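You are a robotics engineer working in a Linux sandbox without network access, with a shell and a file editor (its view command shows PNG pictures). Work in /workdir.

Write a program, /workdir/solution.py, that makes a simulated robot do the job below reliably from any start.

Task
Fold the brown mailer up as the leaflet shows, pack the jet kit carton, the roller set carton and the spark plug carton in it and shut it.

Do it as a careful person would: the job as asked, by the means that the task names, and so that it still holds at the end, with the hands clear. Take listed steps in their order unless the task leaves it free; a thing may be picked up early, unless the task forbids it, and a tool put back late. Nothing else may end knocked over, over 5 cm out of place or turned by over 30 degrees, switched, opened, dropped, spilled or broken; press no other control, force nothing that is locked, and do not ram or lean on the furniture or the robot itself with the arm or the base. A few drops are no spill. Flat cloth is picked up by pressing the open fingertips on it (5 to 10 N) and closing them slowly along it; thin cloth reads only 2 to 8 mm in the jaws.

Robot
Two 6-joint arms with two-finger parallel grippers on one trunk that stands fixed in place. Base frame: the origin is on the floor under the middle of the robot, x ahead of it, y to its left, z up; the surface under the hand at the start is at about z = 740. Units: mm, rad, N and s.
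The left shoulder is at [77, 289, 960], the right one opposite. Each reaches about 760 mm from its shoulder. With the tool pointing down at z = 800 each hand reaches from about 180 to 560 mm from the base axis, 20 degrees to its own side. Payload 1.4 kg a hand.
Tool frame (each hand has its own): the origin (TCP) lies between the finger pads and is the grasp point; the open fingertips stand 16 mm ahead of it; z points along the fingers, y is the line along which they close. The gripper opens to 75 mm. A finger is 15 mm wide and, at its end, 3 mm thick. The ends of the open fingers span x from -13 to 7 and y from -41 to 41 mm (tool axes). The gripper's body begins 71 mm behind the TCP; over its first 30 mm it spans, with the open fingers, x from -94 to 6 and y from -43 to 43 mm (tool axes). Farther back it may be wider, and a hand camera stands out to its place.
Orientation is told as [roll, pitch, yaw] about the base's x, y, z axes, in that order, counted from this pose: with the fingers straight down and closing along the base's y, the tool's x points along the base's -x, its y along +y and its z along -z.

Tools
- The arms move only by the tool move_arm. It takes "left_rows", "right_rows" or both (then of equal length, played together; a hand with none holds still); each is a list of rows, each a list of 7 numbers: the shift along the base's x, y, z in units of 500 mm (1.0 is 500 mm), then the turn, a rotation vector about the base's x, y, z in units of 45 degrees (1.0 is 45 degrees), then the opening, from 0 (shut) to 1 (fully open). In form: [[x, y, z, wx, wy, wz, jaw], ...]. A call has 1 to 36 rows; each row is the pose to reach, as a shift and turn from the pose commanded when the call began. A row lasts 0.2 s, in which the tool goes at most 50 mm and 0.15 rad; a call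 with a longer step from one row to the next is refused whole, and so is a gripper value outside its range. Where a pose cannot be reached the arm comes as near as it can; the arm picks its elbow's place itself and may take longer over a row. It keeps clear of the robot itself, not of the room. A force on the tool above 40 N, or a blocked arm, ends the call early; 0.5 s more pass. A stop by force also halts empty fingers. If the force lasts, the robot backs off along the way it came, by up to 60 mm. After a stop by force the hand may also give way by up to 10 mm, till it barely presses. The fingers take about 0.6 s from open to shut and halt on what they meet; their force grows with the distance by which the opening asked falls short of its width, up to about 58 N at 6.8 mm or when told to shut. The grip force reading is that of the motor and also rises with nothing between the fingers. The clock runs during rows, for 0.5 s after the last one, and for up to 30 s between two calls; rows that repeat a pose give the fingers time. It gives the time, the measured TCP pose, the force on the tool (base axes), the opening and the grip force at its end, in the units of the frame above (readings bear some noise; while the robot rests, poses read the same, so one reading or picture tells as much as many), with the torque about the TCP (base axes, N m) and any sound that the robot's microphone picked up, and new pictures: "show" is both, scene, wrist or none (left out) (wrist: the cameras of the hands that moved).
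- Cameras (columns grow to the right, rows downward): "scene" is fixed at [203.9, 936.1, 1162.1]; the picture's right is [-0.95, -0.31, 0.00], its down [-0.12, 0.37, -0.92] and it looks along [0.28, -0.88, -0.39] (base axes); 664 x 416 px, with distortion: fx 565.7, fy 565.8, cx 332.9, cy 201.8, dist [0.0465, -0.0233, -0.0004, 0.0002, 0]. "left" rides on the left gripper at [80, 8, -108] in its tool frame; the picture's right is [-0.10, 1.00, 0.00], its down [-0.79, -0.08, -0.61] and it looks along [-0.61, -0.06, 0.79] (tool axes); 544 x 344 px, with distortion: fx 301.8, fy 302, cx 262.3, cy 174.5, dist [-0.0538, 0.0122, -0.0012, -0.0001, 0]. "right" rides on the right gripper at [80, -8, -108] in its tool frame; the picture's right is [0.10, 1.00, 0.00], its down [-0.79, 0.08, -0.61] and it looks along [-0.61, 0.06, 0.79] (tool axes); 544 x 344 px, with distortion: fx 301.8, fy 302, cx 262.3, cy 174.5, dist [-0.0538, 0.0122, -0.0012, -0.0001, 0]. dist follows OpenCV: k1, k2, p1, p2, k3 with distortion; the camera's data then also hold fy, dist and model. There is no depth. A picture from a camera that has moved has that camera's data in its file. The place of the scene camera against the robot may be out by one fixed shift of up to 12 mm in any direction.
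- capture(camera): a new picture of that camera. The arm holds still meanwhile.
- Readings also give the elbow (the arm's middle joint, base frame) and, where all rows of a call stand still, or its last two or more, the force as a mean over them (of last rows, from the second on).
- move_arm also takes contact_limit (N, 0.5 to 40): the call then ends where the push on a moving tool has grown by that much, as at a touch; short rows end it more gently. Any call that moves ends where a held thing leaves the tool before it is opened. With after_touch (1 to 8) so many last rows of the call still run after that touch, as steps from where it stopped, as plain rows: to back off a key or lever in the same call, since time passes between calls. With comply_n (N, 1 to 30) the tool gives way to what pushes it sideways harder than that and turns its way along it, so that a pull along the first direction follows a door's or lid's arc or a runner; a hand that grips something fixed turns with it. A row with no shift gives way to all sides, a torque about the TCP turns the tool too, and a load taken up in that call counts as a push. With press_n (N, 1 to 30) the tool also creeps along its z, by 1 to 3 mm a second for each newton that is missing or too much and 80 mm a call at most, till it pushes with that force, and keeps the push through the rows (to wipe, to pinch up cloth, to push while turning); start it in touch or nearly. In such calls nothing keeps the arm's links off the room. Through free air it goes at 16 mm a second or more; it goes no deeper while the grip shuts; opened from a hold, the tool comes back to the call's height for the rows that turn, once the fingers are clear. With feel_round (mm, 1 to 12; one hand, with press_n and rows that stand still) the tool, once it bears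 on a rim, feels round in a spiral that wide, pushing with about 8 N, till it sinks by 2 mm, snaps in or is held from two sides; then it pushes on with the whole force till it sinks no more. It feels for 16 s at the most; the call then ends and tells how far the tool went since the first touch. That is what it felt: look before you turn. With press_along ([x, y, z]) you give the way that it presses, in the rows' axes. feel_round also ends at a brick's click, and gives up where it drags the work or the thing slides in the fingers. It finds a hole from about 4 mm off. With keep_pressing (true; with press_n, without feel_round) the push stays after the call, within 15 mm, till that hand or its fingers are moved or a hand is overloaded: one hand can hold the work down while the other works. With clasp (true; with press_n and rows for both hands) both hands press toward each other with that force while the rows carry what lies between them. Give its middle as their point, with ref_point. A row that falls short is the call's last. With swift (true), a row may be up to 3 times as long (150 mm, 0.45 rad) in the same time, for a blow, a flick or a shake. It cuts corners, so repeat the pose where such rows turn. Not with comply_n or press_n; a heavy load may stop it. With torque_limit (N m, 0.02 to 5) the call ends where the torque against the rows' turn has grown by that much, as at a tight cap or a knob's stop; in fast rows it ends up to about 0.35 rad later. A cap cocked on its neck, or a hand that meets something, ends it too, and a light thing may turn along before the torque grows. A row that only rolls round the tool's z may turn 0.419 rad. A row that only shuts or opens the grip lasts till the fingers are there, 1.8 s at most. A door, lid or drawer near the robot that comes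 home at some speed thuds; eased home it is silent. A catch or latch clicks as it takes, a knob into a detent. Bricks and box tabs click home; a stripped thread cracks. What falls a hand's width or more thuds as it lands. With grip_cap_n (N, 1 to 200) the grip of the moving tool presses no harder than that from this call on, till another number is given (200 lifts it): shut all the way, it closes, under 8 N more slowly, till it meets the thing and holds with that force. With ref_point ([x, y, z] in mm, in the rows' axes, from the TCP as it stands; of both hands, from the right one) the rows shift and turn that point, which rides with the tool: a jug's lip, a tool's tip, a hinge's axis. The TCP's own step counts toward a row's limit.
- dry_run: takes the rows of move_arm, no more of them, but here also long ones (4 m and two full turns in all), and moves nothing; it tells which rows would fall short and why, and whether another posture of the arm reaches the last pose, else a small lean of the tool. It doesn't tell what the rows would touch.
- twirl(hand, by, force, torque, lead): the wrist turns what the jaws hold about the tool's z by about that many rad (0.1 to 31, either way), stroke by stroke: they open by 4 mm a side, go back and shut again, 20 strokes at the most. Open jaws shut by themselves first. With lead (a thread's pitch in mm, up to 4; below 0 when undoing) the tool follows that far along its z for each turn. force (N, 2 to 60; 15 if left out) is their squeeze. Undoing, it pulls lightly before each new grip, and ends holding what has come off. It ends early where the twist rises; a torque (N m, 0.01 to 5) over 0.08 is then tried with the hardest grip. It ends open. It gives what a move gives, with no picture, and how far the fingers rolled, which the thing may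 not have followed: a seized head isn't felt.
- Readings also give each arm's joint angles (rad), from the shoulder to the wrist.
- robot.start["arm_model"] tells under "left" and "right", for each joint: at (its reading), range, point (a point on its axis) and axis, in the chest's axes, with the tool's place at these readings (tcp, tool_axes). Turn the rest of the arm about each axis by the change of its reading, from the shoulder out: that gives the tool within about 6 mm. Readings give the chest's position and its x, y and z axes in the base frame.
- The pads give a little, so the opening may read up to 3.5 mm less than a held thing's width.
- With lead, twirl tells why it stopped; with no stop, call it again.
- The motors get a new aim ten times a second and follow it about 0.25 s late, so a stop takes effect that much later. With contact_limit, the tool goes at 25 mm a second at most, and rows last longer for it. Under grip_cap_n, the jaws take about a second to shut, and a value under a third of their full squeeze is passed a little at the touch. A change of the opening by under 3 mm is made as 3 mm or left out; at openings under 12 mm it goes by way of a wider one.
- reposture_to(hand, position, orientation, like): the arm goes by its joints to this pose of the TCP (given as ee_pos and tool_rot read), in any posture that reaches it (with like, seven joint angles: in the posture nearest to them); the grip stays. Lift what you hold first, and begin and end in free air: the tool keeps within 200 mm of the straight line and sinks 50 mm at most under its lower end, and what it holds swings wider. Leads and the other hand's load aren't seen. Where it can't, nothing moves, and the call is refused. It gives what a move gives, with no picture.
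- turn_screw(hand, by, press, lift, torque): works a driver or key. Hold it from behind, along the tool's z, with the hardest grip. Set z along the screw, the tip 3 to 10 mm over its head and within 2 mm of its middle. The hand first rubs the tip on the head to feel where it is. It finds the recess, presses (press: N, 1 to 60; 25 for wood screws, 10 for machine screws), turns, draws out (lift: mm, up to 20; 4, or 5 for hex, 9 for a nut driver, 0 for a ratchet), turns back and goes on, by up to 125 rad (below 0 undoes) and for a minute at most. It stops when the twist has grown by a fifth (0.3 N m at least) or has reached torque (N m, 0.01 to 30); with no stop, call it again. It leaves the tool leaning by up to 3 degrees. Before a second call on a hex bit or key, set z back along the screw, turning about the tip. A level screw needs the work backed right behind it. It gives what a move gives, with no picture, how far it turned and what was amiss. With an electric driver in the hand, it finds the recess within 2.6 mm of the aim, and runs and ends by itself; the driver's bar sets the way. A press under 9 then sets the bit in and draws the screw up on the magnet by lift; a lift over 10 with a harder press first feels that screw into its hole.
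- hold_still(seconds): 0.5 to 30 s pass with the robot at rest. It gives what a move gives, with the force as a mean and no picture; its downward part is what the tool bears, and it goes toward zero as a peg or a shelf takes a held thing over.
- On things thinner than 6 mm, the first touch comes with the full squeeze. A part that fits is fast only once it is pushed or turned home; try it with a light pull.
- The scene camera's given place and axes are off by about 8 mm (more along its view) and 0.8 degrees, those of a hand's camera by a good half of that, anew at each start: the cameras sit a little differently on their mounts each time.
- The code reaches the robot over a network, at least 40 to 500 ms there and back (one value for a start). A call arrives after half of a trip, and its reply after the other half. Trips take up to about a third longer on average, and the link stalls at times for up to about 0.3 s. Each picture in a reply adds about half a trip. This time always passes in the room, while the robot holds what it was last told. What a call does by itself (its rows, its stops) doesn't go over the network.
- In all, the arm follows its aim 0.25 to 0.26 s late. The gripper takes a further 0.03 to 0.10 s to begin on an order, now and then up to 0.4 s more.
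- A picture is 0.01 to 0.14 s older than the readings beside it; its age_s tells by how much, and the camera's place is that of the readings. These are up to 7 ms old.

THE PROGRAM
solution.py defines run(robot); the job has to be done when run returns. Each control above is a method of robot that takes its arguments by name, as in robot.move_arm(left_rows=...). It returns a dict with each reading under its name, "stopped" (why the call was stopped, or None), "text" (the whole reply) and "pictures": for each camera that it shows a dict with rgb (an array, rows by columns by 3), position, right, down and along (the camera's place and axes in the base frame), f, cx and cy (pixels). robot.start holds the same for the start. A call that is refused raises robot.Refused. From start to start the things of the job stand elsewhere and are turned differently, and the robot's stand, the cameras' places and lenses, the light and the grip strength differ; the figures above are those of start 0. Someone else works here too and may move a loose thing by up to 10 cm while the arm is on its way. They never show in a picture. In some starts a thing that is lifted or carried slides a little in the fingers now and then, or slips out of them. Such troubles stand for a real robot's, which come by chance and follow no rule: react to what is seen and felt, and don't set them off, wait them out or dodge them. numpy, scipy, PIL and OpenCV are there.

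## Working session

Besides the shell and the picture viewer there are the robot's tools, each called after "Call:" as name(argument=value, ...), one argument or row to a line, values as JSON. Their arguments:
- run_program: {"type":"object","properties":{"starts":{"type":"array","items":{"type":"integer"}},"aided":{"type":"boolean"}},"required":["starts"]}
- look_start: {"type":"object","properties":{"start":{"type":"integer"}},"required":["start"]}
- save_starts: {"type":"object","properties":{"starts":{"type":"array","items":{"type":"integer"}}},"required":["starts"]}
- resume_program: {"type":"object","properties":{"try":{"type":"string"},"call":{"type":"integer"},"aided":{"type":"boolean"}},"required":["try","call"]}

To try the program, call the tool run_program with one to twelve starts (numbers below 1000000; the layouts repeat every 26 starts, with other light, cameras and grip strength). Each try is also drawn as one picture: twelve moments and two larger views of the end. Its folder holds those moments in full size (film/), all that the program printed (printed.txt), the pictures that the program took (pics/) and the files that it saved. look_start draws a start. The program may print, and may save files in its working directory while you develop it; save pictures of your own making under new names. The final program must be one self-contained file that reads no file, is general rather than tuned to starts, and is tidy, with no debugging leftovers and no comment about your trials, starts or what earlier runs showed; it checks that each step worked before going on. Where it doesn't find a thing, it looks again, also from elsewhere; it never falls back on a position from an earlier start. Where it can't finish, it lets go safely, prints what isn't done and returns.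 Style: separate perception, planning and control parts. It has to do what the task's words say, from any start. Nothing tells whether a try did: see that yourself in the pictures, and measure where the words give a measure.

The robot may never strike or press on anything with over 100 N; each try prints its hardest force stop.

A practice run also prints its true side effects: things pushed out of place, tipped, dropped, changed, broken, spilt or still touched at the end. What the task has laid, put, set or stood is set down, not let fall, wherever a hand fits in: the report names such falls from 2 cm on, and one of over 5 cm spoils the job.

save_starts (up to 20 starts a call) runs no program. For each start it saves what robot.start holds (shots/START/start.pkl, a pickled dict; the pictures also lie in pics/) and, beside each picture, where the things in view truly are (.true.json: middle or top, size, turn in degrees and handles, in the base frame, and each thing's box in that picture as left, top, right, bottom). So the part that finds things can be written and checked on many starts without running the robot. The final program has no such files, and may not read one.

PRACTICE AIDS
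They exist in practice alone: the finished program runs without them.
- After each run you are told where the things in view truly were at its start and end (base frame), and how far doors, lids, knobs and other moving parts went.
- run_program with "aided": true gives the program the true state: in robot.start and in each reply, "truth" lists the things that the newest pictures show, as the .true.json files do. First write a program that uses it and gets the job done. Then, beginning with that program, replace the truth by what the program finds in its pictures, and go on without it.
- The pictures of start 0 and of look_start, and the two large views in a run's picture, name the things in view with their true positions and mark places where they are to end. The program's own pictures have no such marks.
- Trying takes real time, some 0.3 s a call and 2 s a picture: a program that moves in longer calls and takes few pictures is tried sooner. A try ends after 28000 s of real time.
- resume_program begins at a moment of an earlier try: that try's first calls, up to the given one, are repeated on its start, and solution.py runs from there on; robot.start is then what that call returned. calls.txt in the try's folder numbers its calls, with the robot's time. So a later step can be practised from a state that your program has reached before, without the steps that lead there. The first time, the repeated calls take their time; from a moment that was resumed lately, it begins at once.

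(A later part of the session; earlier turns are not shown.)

View /workdir/tmp/m_scene.png

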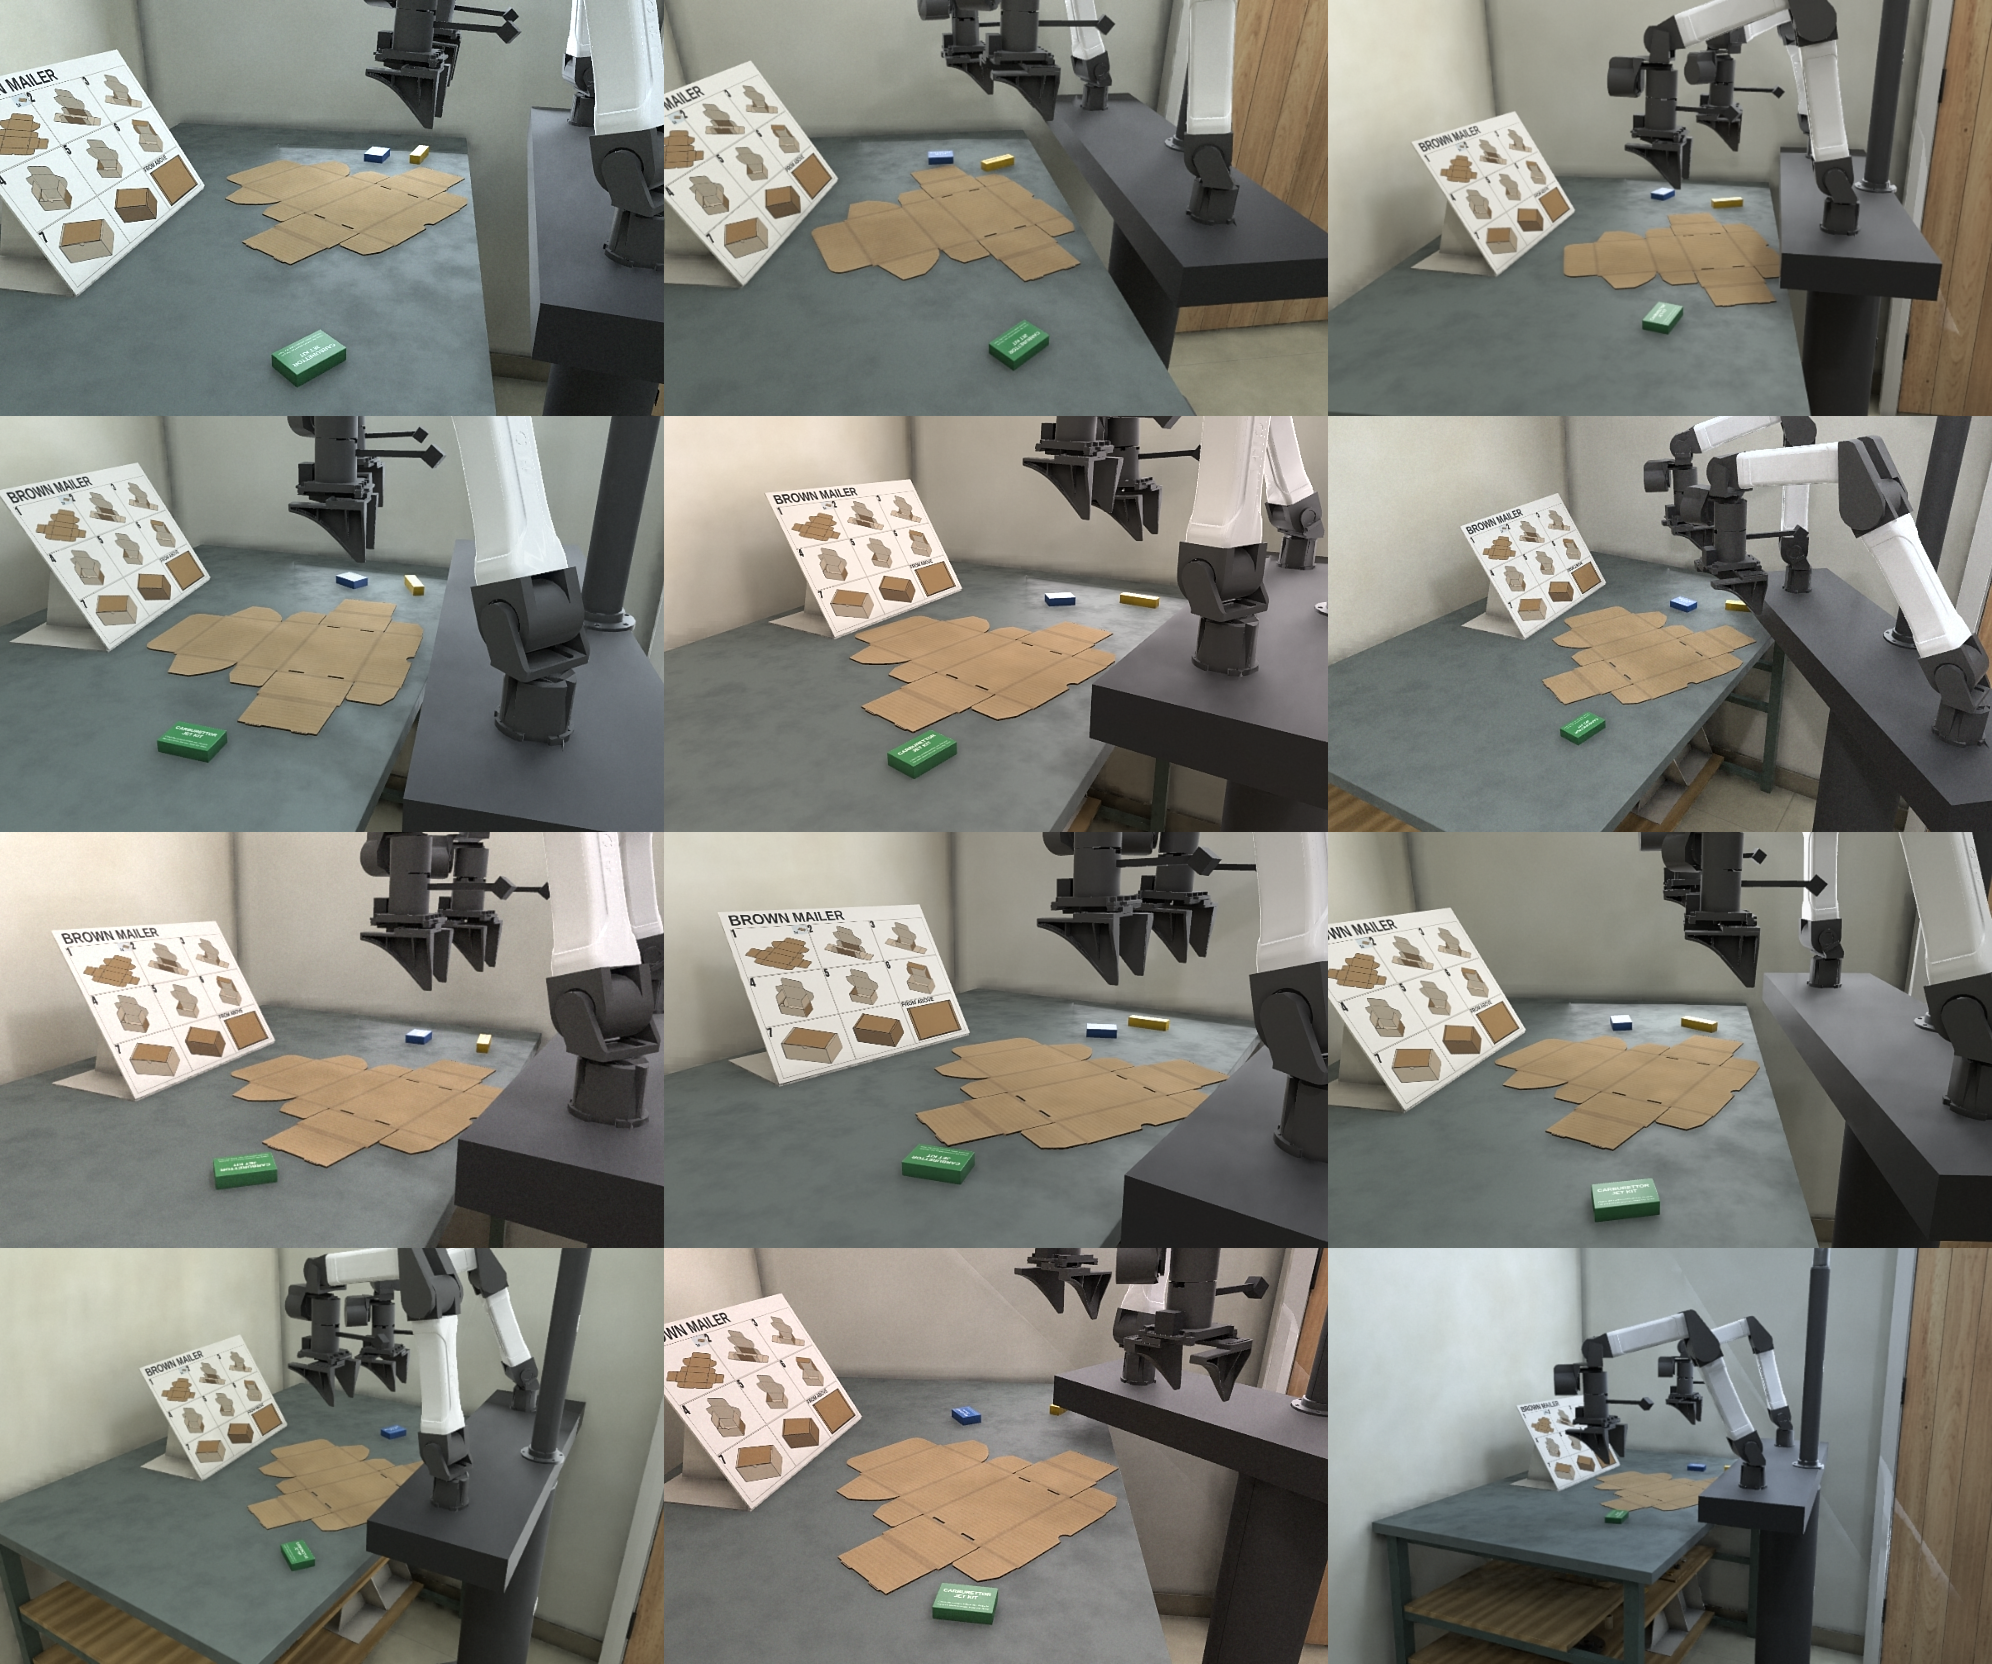

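View /workdir/tmp/m_left.png

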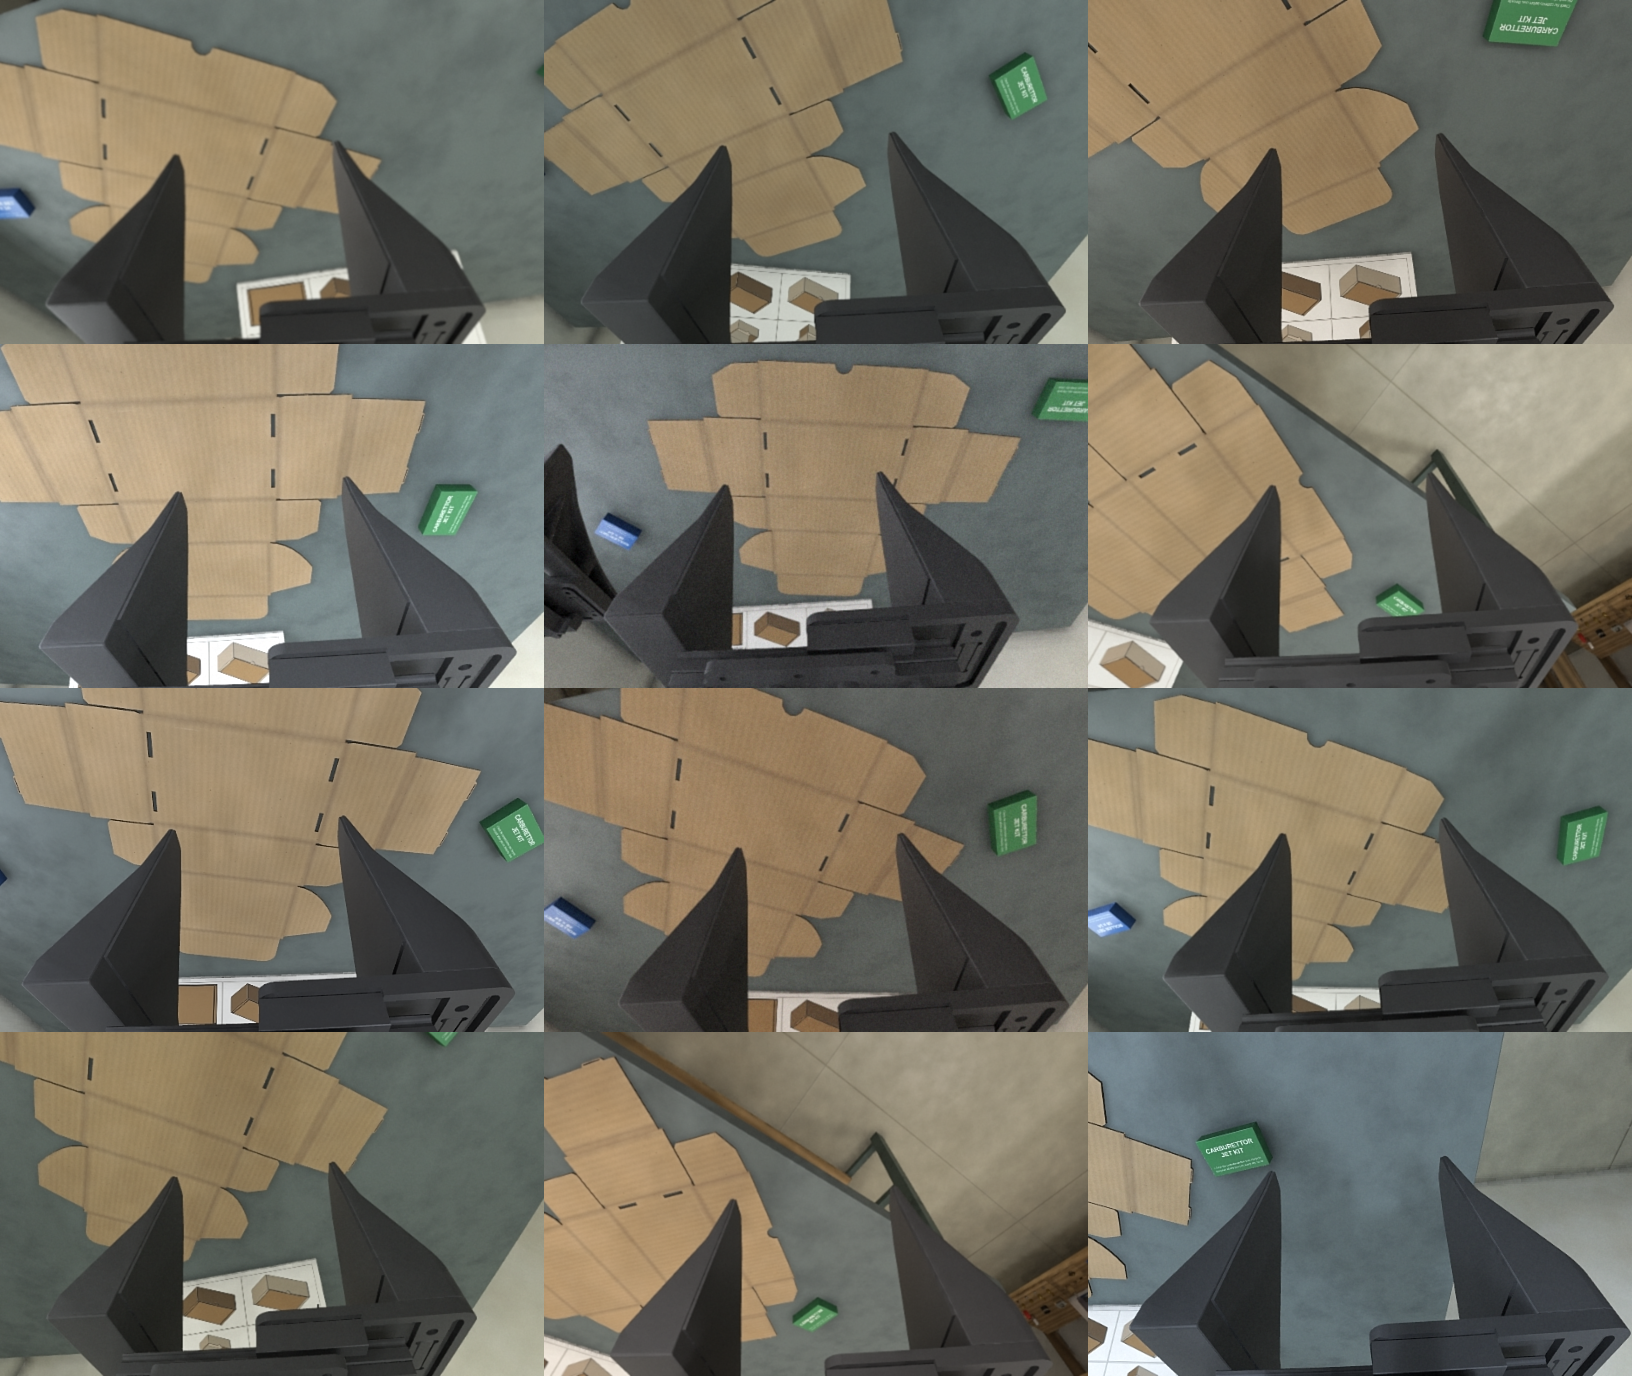

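```bash
cd /workdir && python3 -c "
import cv2,numpy as np
im=cv2.imread('shots/7/pics/000_scene.png')
c=im[60:270,40:330]
cv2.imwrite('tmp/leaf.png',cv2.resize(c,None,fx=5,fy=5,interpolation=cv2.INTER_CUBIC))
"
python3 - <<'E'
import json,pickle
for i in range(13):
    T={}
    for c in ['scene','left','right']:
        for t in json.load(open(f'/workdir/shots/{i}/pics/000_{c}.true.json'))['things']: T[t['name']]=t
    d=pickle.load(open(f'/workdir/shots/{i}/start.pkl','rb'))
    print(i,[(n[:6],T[n]['centre'],T[n]['size'],T[n]['yaw']) for n in ['brown mailer','jet kit carton','roller set carton','spark plug carton'] if n in T], d['chest position'], d['left_ee_pos'],d['right_ee_pos'])
    if i in(7,8,4,6):
        for n,t in T.items(): print('   ',n,{k:v for k,v in t.items() if k not in('box','name','moves')})
E
```

```text
0 [('brown ', [437.0, -18.0, 741.0], [206.0, 123.0, 3.0], -115.0), ('jet ki', [391.0, 440.0, 748.0], [70.0, 46.0, 17.0], 58.0), ('roller', [488.0, -307.0, 749.0], [62.0, 44.0, 19.0], 85.0), ('spark ', [394.0, -336.0, 750.0], [84.0, 24.0, 21.0], -95.0)] [-0.1, -0.0, 960.0] [316.5, 98.4, 953.0] [329.3, -218.2, 956.7]
1 [('brown ', [381.0, 19.0, 741.0], [206.0, 123.0, 3.0], -68.0), ('jet ki', [373.0, 427.0, 748.0], [70.0, 46.0, 17.0], 38.0), ('roller', [454.0, -273.0, 749.0], [62.0, 44.0, 19.0], -180.0), ('spark ', [317.0, -219.0, 750.0], [84.0, 24.0, 21.0], -152.0)] [-0.2, -0.1, 960.0] [294.3, 158.3, 999.3] [346.7, -189.5, 951.8]
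2 [('brown ', [306.0, 158.0, 741.0], [206.0, 123.0, 3.0], -70.0), ('jet ki', [351.0, 485.0, 748.0], [70.0, 46.0, 17.0], -101.0), ('roller', [490.0, -228.0, 749.0], [62.0, 44.0, 19.0], 68.0), ('spark ', [300.0, -173.0, 750.0], [84.0, 24.0, 21.0], -156.0)] [0.0, 0.1, 960.1] [347.6, 315.4, 950.3] [269.5, -39.9, 952.3]
3 [('brown ', [340.0, -64.0, 741.0], [206.0, 123.0, 3.0], -94.0), ('jet ki', [442.0, 251.0, 748.0], [70.0, 46.0, 17.0], 175.0), ('roller', [390.0, -433.0, 749.0], [62.0, 44.0, 19.0], 145.0), ('spark ', [246.0, -427.0, 750.0], [84.0, 24.0, 21.0], -69.0)] [0.1, -0.0, 960.0] [272.5, 23.0, 953.3] [316.7, -300.0, 952.6]
4 [('brown ', [417.0, 199.0, 741.0], [206.0, 123.0, 3.0], -98.0), ('jet ki', [346.0, 499.0, 748.0], [70.0, 46.0, 17.0], -97.0), ('roller', [513.0, -182.0, 749.0], [62.0, 44.0, 19.0], -138.0), ('spark ', [356.0, -268.0, 750.0], [84.0, 24.0, 21.0], 0.0)] [0.0, 0.0, 960.2] [278.4, 181.4, 1012.8] [271.0, -26.8, 952.6]
    brown mailer {'centre': [417.0, 199.0, 741.0], 'size': [206.0, 123.0, 3.0], 'yaw': -98.0, 'tilt': 0, 'foot_top_z': [740.0, 743.0]}
    jet kit carton {'centre': [346.0, 499.0, 748.0], 'size': [70.0, 46.0, 17.0], 'yaw': -97.0, 'tilt': 0, 'foot_top_z': [740.0, 757.0]}
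    brown mailer inside {'top': [421.0, 199.0, 743.0], 'size': [162.0, 96.0], 'yaw': -98.0}
    roller set carton {'centre': [513.0, -182.0, 749.0], 'size': [62.0, 44.0, 19.0], 'yaw': -138.0, 'tilt': 0, 'foot_top_z': [740.0, 759.0]}
    spark plug carton {'centre': [356.0, -268.0, 750.0], 'size': [84.0, 24.0, 21.0], 'yaw': 0.0, 'tilt': 0, 'foot_top_z': [740.0, 761.0]}
    brown mailer right inner wall {'centre': [387.0, -18.0, 741.0], 'handles': [[383.0, -46.0, 741.0]], 'axis': [-0.99, 0.14, 0.0], 'pivot': [392.0, 18.0, 741.0], 'now': 0.0, 'shut_open': [90.0, 0.0]}
    brown mailer right front ear {'centre': [304.0, 86.0, 741.0], 'handles': [[305.0, 64.0, 741.0]], 'axis': [-0.99, 0.14, 0.0], 'pivot': [306.0, 114.0, 741.0], 'now': -0.0, 'shut_open': [90.0, 0.0]}
    brown mailer right wall top {'centre': [392.0, 21.0, 741.0], 'axis': [-0.99, 0.14, 0.0], 'pivot': [393.0, 25.0, 741.0], 'now': 0.0, 'shut_open': [90.0, 0.0]}
    brown mailer right outer wall {'centre': [398.0, 61.0, 741.0], 'axis': [-0.99, 0.14, 0.0], 'pivot': [403.0, 97.0, 741.0], 'now': 0.0, 'shut_open': [90.0, 0.0]}
    brown mailer front wall {'centre': [321.0, 213.0, 741.0], 'axis': [0.14, 0.99, 0.0], 'pivot': [356.0, 208.0, 741.0], 'now': 0.0, 'shut_open': [90.0, 0.0]}
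    brown mailer right back ear {'centre': [495.0, 60.0, 741.0], 'handles': [[489.0, 39.0, 741.0]], 'axis': [-0.99, 0.14, 0.0], 'pivot': [501.0, 87.0, 741.0], 'now': 0.0, 'shut_open': [90.0, 0.0]}
    brown mailer left front ear {'centre': [339.0, 339.0, 741.0], 'handles': [[346.0, 360.0, 741.0]], 'axis': [0.99, -0.14, 0.0], 'pivot': [333.0, 312.0, 741.0], 'now': -0.0, 'shut_open': [90.0, 0.0]}
    brown mailer left outer wall {'centre': [437.0, 338.0, 741.0], 'axis': [0.99, -0.14, 0.0], 'pivot': [432.0, 302.0, 741.0], 'now': 0.0, 'shut_open': [90.0, 0.0]}
    brown mailer back wall {'centre': [515.0, 186.0, 741.0], 'axis': [-0.14, -0.99, 0.0], 'pivot': [478.0, 191.0, 741.0], 'now': -0.0, 'shut_open': [90.0, 0.0]}
    brown mailer left wall top {'centre': [442.0, 377.0, 741.0], 'axis': [0.99, -0.14, 0.0], 'pivot': [442.0, 374.0, 741.0], 'now': 0.0, 'shut_open': [90.0, 0.0]}
    brown mailer right lid wing {'centre': [594.0, 54.0, 741.0], 'handles': [[601.0, 24.0, 741.0]], 'axis': [-0.99, 0.14, 0.0], 'pivot': [596.0, 82.0, 741.0], 'now': 0.0, 'shut_open': [90.0, 0.0]}
5 [('brown ', [422.0, -209.0, 741.0], [206.0, 123.0, 3.0], -156.0), ('jet ki', [600.0, 39.0, 748.0], [70.0, 46.0, 17.0], 42.0), ('roller', [296.0, -501.0, 749.0], [62.0, 44.0, 19.0], 129.0), ('spark ', [143.0, -460.0, 750.0], [84.0, 24.0, 21.0], 156.0)] [-0.1, 0.0, 960.1] [268.5, -44.6, 954.0] [272.2, -382.5, 952.7]
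6 [('brown ', [373.0, 85.0, 741.0], [206.0, 123.0, 3.0], -98.0), ('jet ki', [424.0, 412.0, 748.0], [70.0, 46.0, 17.0], 46.0), ('roller', [499.0, -298.0, 749.0], [62.0, 44.0, 19.0], 95.0), ('spark ', [353.0, -313.0, 750.0], [84.0, 24.0, 21.0], 102.0)] [0.1, -0.1, 960.0] [312.4, 114.1, 952.7] [307.6, -127.4, 952.5]
    brown mailer {'centre': [373.0, 85.0, 741.0], 'size': [206.0, 123.0, 3.0], 'yaw': -98.0, 'tilt': 0, 'foot_top_z': [740.0, 743.0]}
    jet kit carton {'centre': [424.0, 412.0, 748.0], 'size': [70.0, 46.0, 17.0], 'yaw': 46.0, 'tilt': 0, 'foot_top_z': [740.0, 757.0]}
    brown mailer inside {'top': [377.0, 85.0, 743.0], 'size': [162.0, 96.0], 'yaw': -98.0}
    roller set carton {'centre': [499.0, -298.0, 749.0], 'size': [62.0, 44.0, 19.0], 'yaw': 95.0, 'tilt': 0, 'foot_top_z': [740.0, 759.0]}
    spark plug carton {'centre': [353.0, -313.0, 750.0], 'size': [84.0, 24.0, 21.0], 'yaw': 102.0, 'tilt': 0, 'foot_top_z': [740.0, 761.0]}
    brown mailer right inner wall {'centre': [344.0, -132.0, 741.0], 'handles': [[340.0, -160.0, 741.0]], 'axis': [-0.99, 0.13, 0.0], 'pivot': [349.0, -96.0, 741.0], 'now': 0.0, 'shut_open': [90.0, 0.0]}
    brown mailer front wall {'centre': [276.0, 98.0, 741.0], 'axis': [0.13, 0.99, 0.0], 'pivot': [312.0, 94.0, 741.0], 'now': 0.0, 'shut_open': [90.0, 0.0]}
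    brown mailer right wall top {'centre': [349.0, -93.0, 741.0], 'axis': [-0.99, 0.13, 0.0], 'pivot': [350.0, -89.0, 741.0], 'now': 0.0, 'shut_open': [90.0, 0.0]}
    brown mailer right outer wall {'centre': [355.0, -53.0, 741.0], 'axis': [-0.99, 0.13, 0.0], 'pivot': [359.0, -17.0, 741.0], 'now': 0.0, 'shut_open': [90.0, 0.0]}
    brown mailer right front ear {'centre': [260.0, -28.0, 741.0], 'handles': [[261.0, -50.0, 741.0]], 'axis': [-0.99, 0.13, 0.0], 'pivot': [262.0, 0.0, 741.0], 'now': -0.0, 'shut_open': [90.0, 0.0]}
    brown mailer left front ear {'centre': [295.0, 225.0, 741.0], 'handles': [[301.0, 246.0, 741.0]], 'axis': [0.99, -0.13, 0.0], 'pivot': [289.0, 198.0, 741.0], 'now': -0.0, 'shut_open': [90.0, 0.0]}
    brown mailer left outer wall {'centre': [392.0, 224.0, 741.0], 'axis': [0.99, -0.13, 0.0], 'pivot': [387.0, 188.0, 741.0], 'now': 0.0, 'shut_open': [90.0, 0.0]}
    brown mailer right back ear {'centre': [452.0, -54.0, 741.0], 'handles': [[445.0, -75.0, 741.0]], 'axis': [-0.99, 0.13, 0.0], 'pivot': [458.0, -27.0, 741.0], 'now': 0.0, 'shut_open': [90.0, 0.0]}
    brown mailer back wall {'centre': [471.0, 72.0, 741.0], 'axis': [-0.13, -0.99, 0.0], 'pivot': [434.0, 77.0, 741.0], 'now': -0.0, 'shut_open': [90.0, 0.0]}
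    brown mailer left wall top {'centre': [397.0, 264.0, 741.0], 'axis': [0.99, -0.13, 0.0], 'pivot': [397.0, 260.0, 741.0], 'now': 0.0, 'shut_open': [90.0, 0.0]}
    brown mailer left back ear {'centre': [486.0, 199.0, 741.0], 'handles': [[485.0, 221.0, 741.0]], 'axis': [0.99, -0.13, 0.0], 'pivot': [485.0, 171.0, 741.0], 'now': 0.0, 'shut_open': [90.0, 0.0]}
7 [('brown ', [397.0, 48.0, 741.0], [206.0, 123.0, 3.0], -114.0), ('jet ki', [420.0, 351.0, 748.0], [70.0, 46.0, 17.0], 20.0), ('roller', [538.0, -277.0, 749.0], [62.0, 44.0, 19.0], -152.0), ('spark ', [484.0, -396.0, 750.0], [84.0, 24.0, 21.0], -176.0)] [-0.0, -0.1, 960.0] [311.3, 117.6, 952.5] [309.5, -122.2, 951.8]
    brown mailer {'centre': [397.0, 48.0, 741.0], 'size': [206.0, 123.0, 3.0], 'yaw': -114.0, 'tilt': 0, 'foot_top_z': [740.0, 743.0]}
    jet kit carton {'centre': [420.0, 351.0, 748.0], 'size': [70.0, 46.0, 17.0], 'yaw': 20.0, 'tilt': 0, 'foot_top_z': [740.0, 757.0]}
    brown mailer inside {'top': [401.0, 46.0, 743.0], 'size': [162.0, 96.0], 'yaw': -114.0}
    roller set carton {'centre': [538.0, -277.0, 749.0], 'size': [62.0, 44.0, 19.0], 'yaw': -152.0, 'tilt': 0, 'foot_top_z': [740.0, 759.0]}
    spark plug carton {'centre': [484.0, -396.0, 750.0], 'size': [84.0, 24.0, 21.0], 'yaw': -176.0, 'tilt': 0, 'foot_top_z': [740.0, 761.0]}
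    brown mailer right wall top {'centre': [323.0, -117.0, 741.0], 'axis': [-0.91, 0.41, 0.0], 'pivot': [325.0, -113.0, 741.0], 'now': 0.0, 'shut_open': [90.0, 0.0]}
    brown mailer right inner wall {'centre': [307.0, -152.0, 741.0], 'handles': [[296.0, -178.0, 741.0]], 'axis': [-0.91, 0.41, 0.0], 'pivot': [322.0, -119.0, 741.0], 'now': 0.0, 'shut_open': [90.0, 0.0]}
    brown mailer front wall {'centre': [308.0, 88.0, 741.0], 'axis': [0.41, 0.91, 0.0], 'pivot': [341.0, 73.0, 741.0], 'now': 0.0, 'shut_open': [90.0, 0.0]}
    brown mailer right outer wall {'centre': [340.0, -80.0, 741.0], 'axis': [-0.91, 0.41, 0.0], 'pivot': [355.0, -47.0, 741.0], 'now': 0.0, 'shut_open': [90.0, 0.0]}
    brown mailer left front ear {'centre': [361.0, 204.0, 741.0], 'handles': [[374.0, 222.0, 741.0]], 'axis': [0.91, -0.41, 0.0], 'pivot': [348.0, 179.0, 741.0], 'now': -0.0, 'shut_open': [90.0, 0.0]}
    brown mailer right front ear {'centre': [257.0, -29.0, 741.0], 'handles': [[251.0, -51.0, 741.0]], 'axis': [-0.91, 0.41, 0.0], 'pivot': [266.0, -3.0, 741.0], 'now': -0.0, 'shut_open': [90.0, 0.0]}
    brown mailer right back ear {'centre': [433.0, -109.0, 741.0], 'handles': [[420.0, -127.0, 741.0]], 'axis': [-0.91, 0.41, 0.0], 'pivot': [446.0, -84.0, 741.0], 'now': 0.0, 'shut_open': [90.0, 0.0]}
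    brown mailer left outer wall {'centre': [455.0, 175.0, 741.0], 'axis': [0.91, -0.41, 0.0], 'pivot': [440.0, 142.0, 741.0], 'now': 0.0, 'shut_open': [90.0, 0.0]}
    brown mailer left wall top {'centre': [471.0, 212.0, 741.0], 'axis': [0.91, -0.41, 0.0], 'pivot': [469.0, 208.0, 741.0], 'now': 0.0, 'shut_open': [90.0, 0.0]}
    brown mailer back wall {'centre': [487.0, 7.0, 741.0], 'axis': [-0.41, -0.91, 0.0], 'pivot': [453.0, 22.0, 741.0], 'now': -0.0, 'shut_open': [90.0, 0.0]}
    brown mailer right lid wing {'centre': [526.0, -141.0, 741.0], 'handles': [[525.0, -172.0, 741.0]], 'axis': [-0.91, 0.41, 0.0], 'pivot': [535.0, -115.0, 741.0], 'now': 0.0, 'shut_open': [90.0, 0.0]}
8 [('brown ', [392.0, -59.0, 741.0], [206.0, 123.0, 3.0], -117.0), ('jet ki', [432.0, 313.0, 748.0], [70.0, 46.0, 17.0], -168.0), ('roller', [492.0, -377.0, 749.0], [62.0, 44.0, 19.0], -78.0), ('spark ', [314.0, -368.0, 750.0], [84.0, 24.0, 21.0], -36.0)] [-0.0, 0.0, 959.9] [270.8, 36.6, 953.1] [299.2, -257.4, 987.1]
    brown mailer {'centre': [392.0, -59.0, 741.0], 'size': [206.0, 123.0, 3.0], 'yaw': -117.0, 'tilt': 0, 'foot_top_z': [740.0, 743.0]}
    jet kit carton {'centre': [432.0, 313.0, 748.0], 'size': [70.0, 46.0, 17.0], 'yaw': -168.0, 'tilt': 0, 'foot_top_z': [740.0, 757.0]}
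    brown mailer inside {'top': [395.0, -61.0, 743.0], 'size': [162.0, 96.0], 'yaw': -117.0}
    roller set carton {'centre': [492.0, -377.0, 749.0], 'size': [62.0, 44.0, 19.0], 'yaw': -78.0, 'tilt': 0, 'foot_top_z': [740.0, 759.0]}
    spark plug carton {'centre': [314.0, -368.0, 750.0], 'size': [84.0, 24.0, 21.0], 'yaw': -36.0, 'tilt': 0, 'foot_top_z': [740.0, 761.0]}
    brown mailer front wall {'centre': [304.0, -15.0, 741.0], 'axis': [0.45, 0.89, 0.0], 'pivot': [337.0, -31.0, 741.0], 'now': 0.0, 'shut_open': [90.0, 0.0]}
    brown mailer left front ear {'centre': [363.0, 99.0, 741.0], 'handles': [[376.0, 116.0, 741.0]], 'axis': [0.89, -0.45, 0.0], 'pivot': [349.0, 75.0, 741.0], 'now': -0.0, 'shut_open': [90.0, 0.0]}
    brown mailer right inner wall {'centre': [292.0, -254.0, 741.0], 'handles': [[280.0, -280.0, 741.0]], 'axis': [-0.89, 0.45, 0.0], 'pivot': [309.0, -222.0, 741.0], 'now': 0.0, 'shut_open': [90.0, 0.0]}
    brown mailer right wall top {'centre': [310.0, -219.0, 741.0], 'axis': [-0.89, 0.45, 0.0], 'pivot': [312.0, -216.0, 741.0], 'now': 0.0, 'shut_open': [90.0, 0.0]}
    brown mailer right outer wall {'centre': [328.0, -184.0, 741.0], 'axis': [-0.89, 0.45, 0.0], 'pivot': [345.0, -151.0, 741.0], 'now': 0.0, 'shut_open': [90.0, 0.0]}
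    brown mailer right front ear {'centre': [248.0, -129.0, 741.0], 'handles': [[241.0, -150.0, 741.0]], 'axis': [-0.89, 0.45, 0.0], 'pivot': [258.0, -103.0, 741.0], 'now': -0.0, 'shut_open': [90.0, 0.0]}
    brown mailer right back ear {'centre': [420.0, -217.0, 741.0], 'handles': [[407.0, -234.0, 741.0]], 'axis': [-0.89, 0.45, 0.0], 'pivot': [434.0, -193.0, 741.0], 'now': 0.0, 'shut_open': [90.0, 0.0]}
    brown mailer left outer wall {'centre': [455.0, 66.0, 741.0], 'axis': [0.89, -0.45, 0.0], 'pivot': [438.0, 33.0, 741.0], 'now': 0.0, 'shut_open': [90.0, 0.0]}
    brown mailer left wall top {'centre': [473.0, 101.0, 741.0], 'axis': [0.89, -0.45, 0.0], 'pivot': [471.0, 98.0, 741.0], 'now': 0.0, 'shut_open': [90.0, 0.0]}
    brown mailer left inner wall {'centre': [491.0, 136.0, 741.0], 'handles': [[503.0, 162.0, 741.0]], 'axis': [0.89, -0.45, 0.0], 'pivot': [474.0, 104.0, 741.0], 'now': 0.0, 'shut_open': [90.0, 0.0]}
    brown mailer right lid wing {'centre': [511.0, -253.0, 741.0], 'handles': [[509.0, -284.0, 741.0]], 'axis': [-0.89, 0.45, 0.0], 'pivot': [522.0, -228.0, 741.0], 'now': 0.0, 'shut_open': [90.0, 0.0]}
9 [('brown ', [327.0, 144.0, 741.0], [206.0, 123.0, 3.0], -121.0), ('jet ki', [300.0, 447.0, 748.0], [70.0, 46.0, 17.0], 141.0), ('roller', [396.0, -222.0, 749.0], [62.0, 44.0, 19.0], -117.0)] [0.0, 0.1, 960.0] [327.7, 221.3, 999.9] [325.7, -71.4, 951.7]
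10 [('brown ', [470.0, -240.0, 741.0], [206.0, 123.0, 3.0], -174.0), ('jet ki', [655.0, -77.0, 748.0], [70.0, 46.0, 17.0], 132.0), ('roller', [276.0, -589.0, 749.0], [62.0, 44.0, 19.0], -102.0), ('spark ', [60.0, -501.0, 750.0], [84.0, 24.0, 21.0], -164.0)] [0.0, -0.0, 960.0] [267.5, -51.0, 954.6] [239.7, -311.3, 1019.5]
11 [('brown ', [351.0, 20.0, 741.0], [206.0, 123.0, 3.0], -118.0), ('jet ki', [415.0, 333.0, 748.0], [70.0, 46.0, 17.0], 96.0), ('roller', [379.0, -321.0, 749.0], [62.0, 44.0, 19.0], -178.0)] [0.0, -0.0, 960.1] [352.2, 486.8, 952.9] [346.2, -188.5, 951.9]
12 [('brown ', [419.0, 26.0, 741.0], [206.0, 123.0, 3.0], -118.0), ('jet ki', [389.0, 355.0, 748.0], [70.0, 46.0, 17.0], 180.0), ('roller', [485.0, -378.0, 749.0], [62.0, 44.0, 19.0], 172.0), ('spark ', [313.0, -344.0, 750.0], [84.0, 24.0, 21.0], -139.0)] [0.0, 0.0, 959.8] [316.2, 109.3, 952.2] [348.0, -240.2, 952.1]
```

View /workdir/tmp/leaf.png

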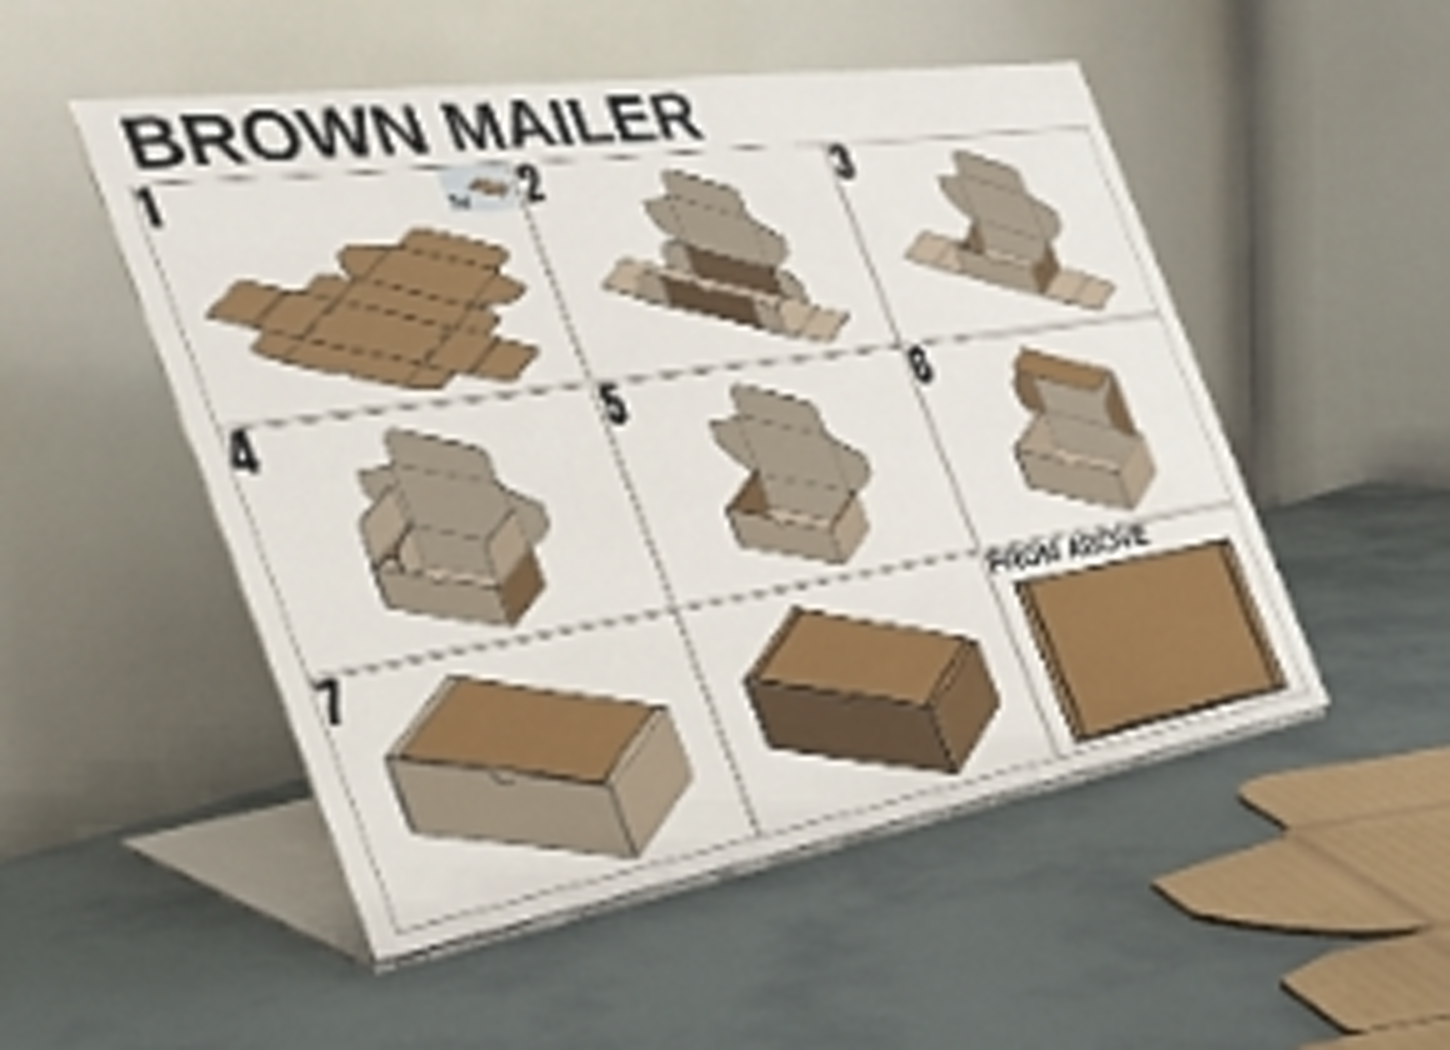

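Call:
save_starts(
  starts=[13,14,15,16,17,18,19,20,21,22,23,24,25,26,31,36],
)

```text
shots/13: start.pkl, pics/000_scene.true.json, pics/000_right.true.json, pics/000_left.true.json
shots/14: start.pkl, pics/000_scene.true.json, pics/000_right.true.json, pics/000_left.true.json
shots/15: start.pkl, pics/000_scene.true.json, pics/000_right.true.json, pics/000_left.true.json
shots/16: start.pkl, pics/000_scene.true.json, pics/000_right.true.json, pics/000_left.true.json
shots/17: start.pkl, pics/000_scene.true.json, pics/000_right.true.json, pics/000_left.true.json
shots/18: start.pkl, pics/000_scene.true.json, pics/000_right.true.json, pics/000_left.true.json
shots/19: start.pkl, pics/000_scene.true.json, pics/000_right.true.json, pics/000_left.true.json
shots/20: start.pkl, pics/000_scene.true.json, pics/000_right.true.json, pics/000_left.true.json
shots/21: start.pkl, pics/000_scene.true.json, pics/000_right.true.json, pics/000_left.true.json
shots/22: start.pkl, pics/000_scene.true.json, pics/000_right.true.json, pics/000_left.true.json
shots/23: start.pkl, pics/000_scene.true.json, pics/000_right.true.json, pics/000_left.true.json
shots/24: start.pkl, pics/000_scene.true.json, pics/000_right.true.json, pics/000_left.true.json
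shots/25: start.pkl, pics/000_scene.true.json, pics/000_right.true.json, pics/000_left.true.json
shots/26: start.pkl, pics/000_scene.true.json, pics/000_right.true.json, pics/000_left.true.json
shots/31: start.pkl, pics/000_scene.true.json, pics/000_right.true.json, pics/000_left.true.json
shots/36: start.pkl, pics/000_scene.true.json, pics/000_right.true.json, pics/000_left.true.json
```

```bash
cd /workdir && python3 - <<'E'
import json,pickle,numpy as np,os
allT={}
for i in sorted(map(int,os.listdir('shots'))):
    T={}
    for c in ['scene','left','right']:
        for t in json.load(open(f'/workdir/shots/{i}/pics/000_{c}.true.json'))['things']: T[t['name']]=t
    d=pickle.load(open(f'/workdir/shots/{i}/start.pkl','rb'))
    m=T['brown mailer']; c=np.array(m['centre']); a=np.radians(m['yaw']+90)
    R=np.array([[np.cos(a),-np.sin(a),0],[np.sin(a),np.cos(a),0],[0,0,1]])
    print(i,c[:2],m['yaw']+90,m['size'],[(n[:3],[int(x) for x in T[n]['centre'][:2]],[int(x) for x in (R.T@(np.array(T[n]['centre'])-c))[:2]]) for n in ['jet kit carton','roller set carton','spark plug carton'] if n in T], [n for n in T if 'mailer' not in n and 'carton' not in n])
    for n,t in T.items():
        if 'pivot' in t:
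            allT.setdefault(n,[]).append(np.r_[R.T@(np.array(t['centre'])-c),R.T@(np.array(t['pivot'])-c),R.T@t['axis'],R.T@(np.array(t['handles'][0])-c) if 'handles' in t else [0,0,0],t['shut_open']])
np.set_printoptions(precision=1,suppress=True,linewidth=200)
for n,v in sorted(allT.items()): print(n[13:],len(v),np.mean(v,0))
E
```

```text
0 [437. -18.] -25.0 [206.0, 123.0, 3.0] [('jet', [391, 440], [-235, 395]), ('rol', [488, -307], [168, -240]), ('spa', [394, -336], [95, -306])] []
1 [381.  19.] 22.0 [206.0, 123.0, 3.0] [('jet', [373, 427], [145, 381]), ('rol', [454, -273], [-41, -298]), ('spa', [317, -219], [-148, -196])] []
2 [306. 158.] 20.0 [206.0, 123.0, 3.0] [('jet', [351, 485], [154, 291]), ('rol', [490, -228], [40, -425]), ('spa', [300, -173], [-118, -308])] []
3 [340. -64.] -4.0 [206.0, 123.0, 3.0] [('jet', [442, 251], [79, 321]), ('rol', [390, -433], [75, -364]), ('spa', [246, -427], [-68, -368])] []
4 [417. 199.] -8.0 [206.0, 123.0, 3.0] [('jet', [346, 499], [-112, 287]), ('rol', [513, -182], [148, -363]), ('spa', [356, -268], [4, -470])] []
5 [ 422. -209.] -66.0 [206.0, 123.0, 3.0] [('jet', [600, 39], [-154, 263]), ('rol', [296, -501], [215, -233]), ('spa', [143, -460], [115, -356])] []
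6 [373.  85.] -8.0 [206.0, 123.0, 3.0] [('jet', [424, 412], [4, 330]), ('rol', [499, -298], [178, -361]), ('spa', [353, -313], [35, -396])] []
7 [397.  48.] -24.0 [206.0, 123.0, 3.0] [('jet', [420, 351], [-102, 286]), ('rol', [538, -277], [260, -239]), ('spa', [484, -396], [260, -370])] []
8 [392. -59.] -27.0 [206.0, 123.0, 3.0] [('jet', [432, 313], [-133, 349]), ('rol', [492, -377], [233, -237]), ('spa', [314, -368], [70, -310])] []
9 [327. 144.] -31.0 [206.0, 123.0, 3.0] [('jet', [300, 447], [-179, 245]), ('rol', [396, -222], [247, -278])] []
10 [ 470. -240.] -84.0 [206.0, 123.0, 3.0] [('jet', [655, -77], [-142, 201]), ('rol', [276, -589], [326, -229]), ('spa', [60, -501], [216, -435])] []
11 [351.  20.] -28.0 [206.0, 123.0, 3.0] [('jet', [415, 333], [-90, 306]), ('rol', [379, -321], [184, -287])] []
12 [419.  26.] -28.0 [206.0, 123.0, 3.0] [('jet', [389, 355], [-180, 276]), ('rol', [485, -378], [247, -325]), ('spa', [313, -344], [80, -376])] []
13 [418. 111.] -33.0 [206.0, 123.0, 3.0] [('jet', [360, 397], [-204, 208]), ('rol', [461, -269], [243, -295]), ('spa', [313, -285], [127, -389])] []
14 [302.  62.] -25.0 [206.0, 123.0, 3.0] [('jet', [305, 448], [-160, 351]), ('rol', [411, -316], [258, -296]), ('spa', [271, -278], [115, -321])] []
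15 [430. -14.] 1.0 [206.0, 123.0, 3.0] [('jet', [418, 330], [-5, 344]), ('rol', [512, -343], [76, -330]), ('spa', [349, -416], [-88, -400])] []
16 [358.   6.] 38.0 [206.0, 123.0, 3.0] [('jet', [383, 313], [208, 226]), ('rol', [496, -426], [-157, -425]), ('spa', [366, -331], [-201, -270])] []
17 [382. -27.] -20.0 [206.0, 123.0, 3.0] [('jet', [361, 304], [-132, 303]), ('rol', [482, -363], [208, -281]), ('spa', [316, -407], [67, -379])] []
18 [360. 131.] 27.0 [206.0, 123.0, 3.0] [('jet', [396, 401], [154, 224]), ('rol', [420, -262], [-124, -377]), ('spa', [346, -331], [-222, -405])] []
19 [411.   5.] -26.0 [206.0, 123.0, 3.0] [('jet', [368, 418], [-219, 352]), ('rol', [513, -265], [210, -197]), ('spa', [420, -312], [147, -280])] []
20 [341. -22.] 14.0 [206.0, 123.0, 3.0] [('jet', [339, 283], [71, 296]), ('rol', [414, -410], [-23, -394]), ('spa', [322, -420], [-114, -381])] []
21 [416.  46.] 16.0 [206.0, 123.0, 3.0] [('jet', [377, 391], [57, 342]), ('rol', [571, -247], [68, -324]), ('spa', [367, -341], [-153, -358])] []
22 [341. -11.] 19.0 [206.0, 123.0, 3.0] [('jet', [371, 304], [130, 288]), ('rol', [452, -387], [-17, -391]), ('spa', [329, -368], [-127, -333])] []
23 [267. 151.] 42.0 [206.0, 123.0, 3.0] [('jet', [84, 501], [98, 382]), ('rol', [547, -18], [94, -312]), ('spa', [407, -140], [-90, -309])] []
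24 [322.  21.] 35.0 [206.0, 123.0, 3.0] [('jet', [279, 358], [158, 300]), ('rol', [411, -330], [-128, -338])] []
25 [388.  20.] 34.0 [206.0, 123.0, 3.0] [('jet', [411, 354], [205, 264]), ('rol', [492, -318], [-102, -338]), ('spa', [342, -380], [-261, -305])] []
26 [437. -18.] -25.0 [206.0, 123.0, 3.0] [('jet', [391, 440], [-235, 395]), ('rol', [488, -307], [168, -240]), ('spa', [394, -336], [95, -306])] []
31 [ 422. -209.] -66.0 [206.0, 123.0, 3.0] [('jet', [600, 39], [-154, 263]), ('rol', [296, -501], [215, -233]), ('spa', [143, -460], [115, -356])] []
36 [ 470. -240.] -84.0 [206.0, 123.0, 3.0] [('jet', [655, -77], [-142, 201]), ('rol', [276, -589], [326, -229]), ('spa', [60, -501], [216, -435])] []
back wall 23 [98.3 -0.   0.  61.5 -0.2  0.   0.  -1.   0.   0.   0.   0.  90.   0. ]
front wall 28 [-97.6  -0.1   0.  -61.5   0.    0.   -0.    1.    0.    0.    0.    0.   90.    0. ]
left back ear 16 [ 96.6 127.7   0.   98.7  99.9   0.    1.    0.    0.   92.6 149.4   0.   90.    0. ]
left front ear 24 [-96.6 127.6   0.  -98.7  99.7   0.    1.    0.    0.  -92.7 149.3   0.   90.    0. ]
left inner wall 17 [ -0.1 219.    0.    0.  183.    0.    1.    0.    0.   -0.2 247.3   0.   90.    0. ]
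left lid wing 5 [194.4 119.7   0.  192.7  92.2   0.    1.    0.    0.  206.2 148.3   0.   90.    0. ]
left outer wall 24 [  0.1 139.9   0.    0.  103.3   0.    1.    0.    0.    0.    0.    0.   90.    0. ]
left wall top 24 [ -0.  179.8   0.    0.  176.2   0.    1.    0.    0.    0.    0.    0.   90.    0. ]
lid 9 [194.6  -0.    0.  134.7  -0.    0.   -0.   -1.    0.    0.    0.    0.   90.    0. ]
right back ear 22 [  96.9 -127.7    0.    98.9 -100.     0.    -1.    -0.     0.    92.8 -149.5    0.    90.     0. ]
right front ear 26 [ -96.5 -127.7    0.   -98.8 -100.     0.    -1.    -0.     0.   -92.7 -149.6    0.    90.     0. ]
right inner wall 28 [   0.1 -219.1    0.    -0.  -183.1    0.    -1.    -0.     0.    -0.  -247.5    0.    90.     0. ]
right lid wing 15 [ 194.5 -119.9    0.   192.7  -92.4    0.    -1.     0.     0.   206.4 -148.4    0.    90.     0. ]
right outer wall 29 [   0.2 -140.     0.     0.  -103.4    0.    -1.    -0.     0.     0.     0.     0.    90.     0. ]
right wall top 28 [   0.  -179.9    0.     0.1 -176.4    0.    -1.    -0.     0.     0.     0.     0.    90.     0. ]
tuck flap 4 [287.2  -1.2   0.  254.2  -1.2   0.   -0.   -1.    0.  312.3  -1.2   0.   90.    0. ]
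```

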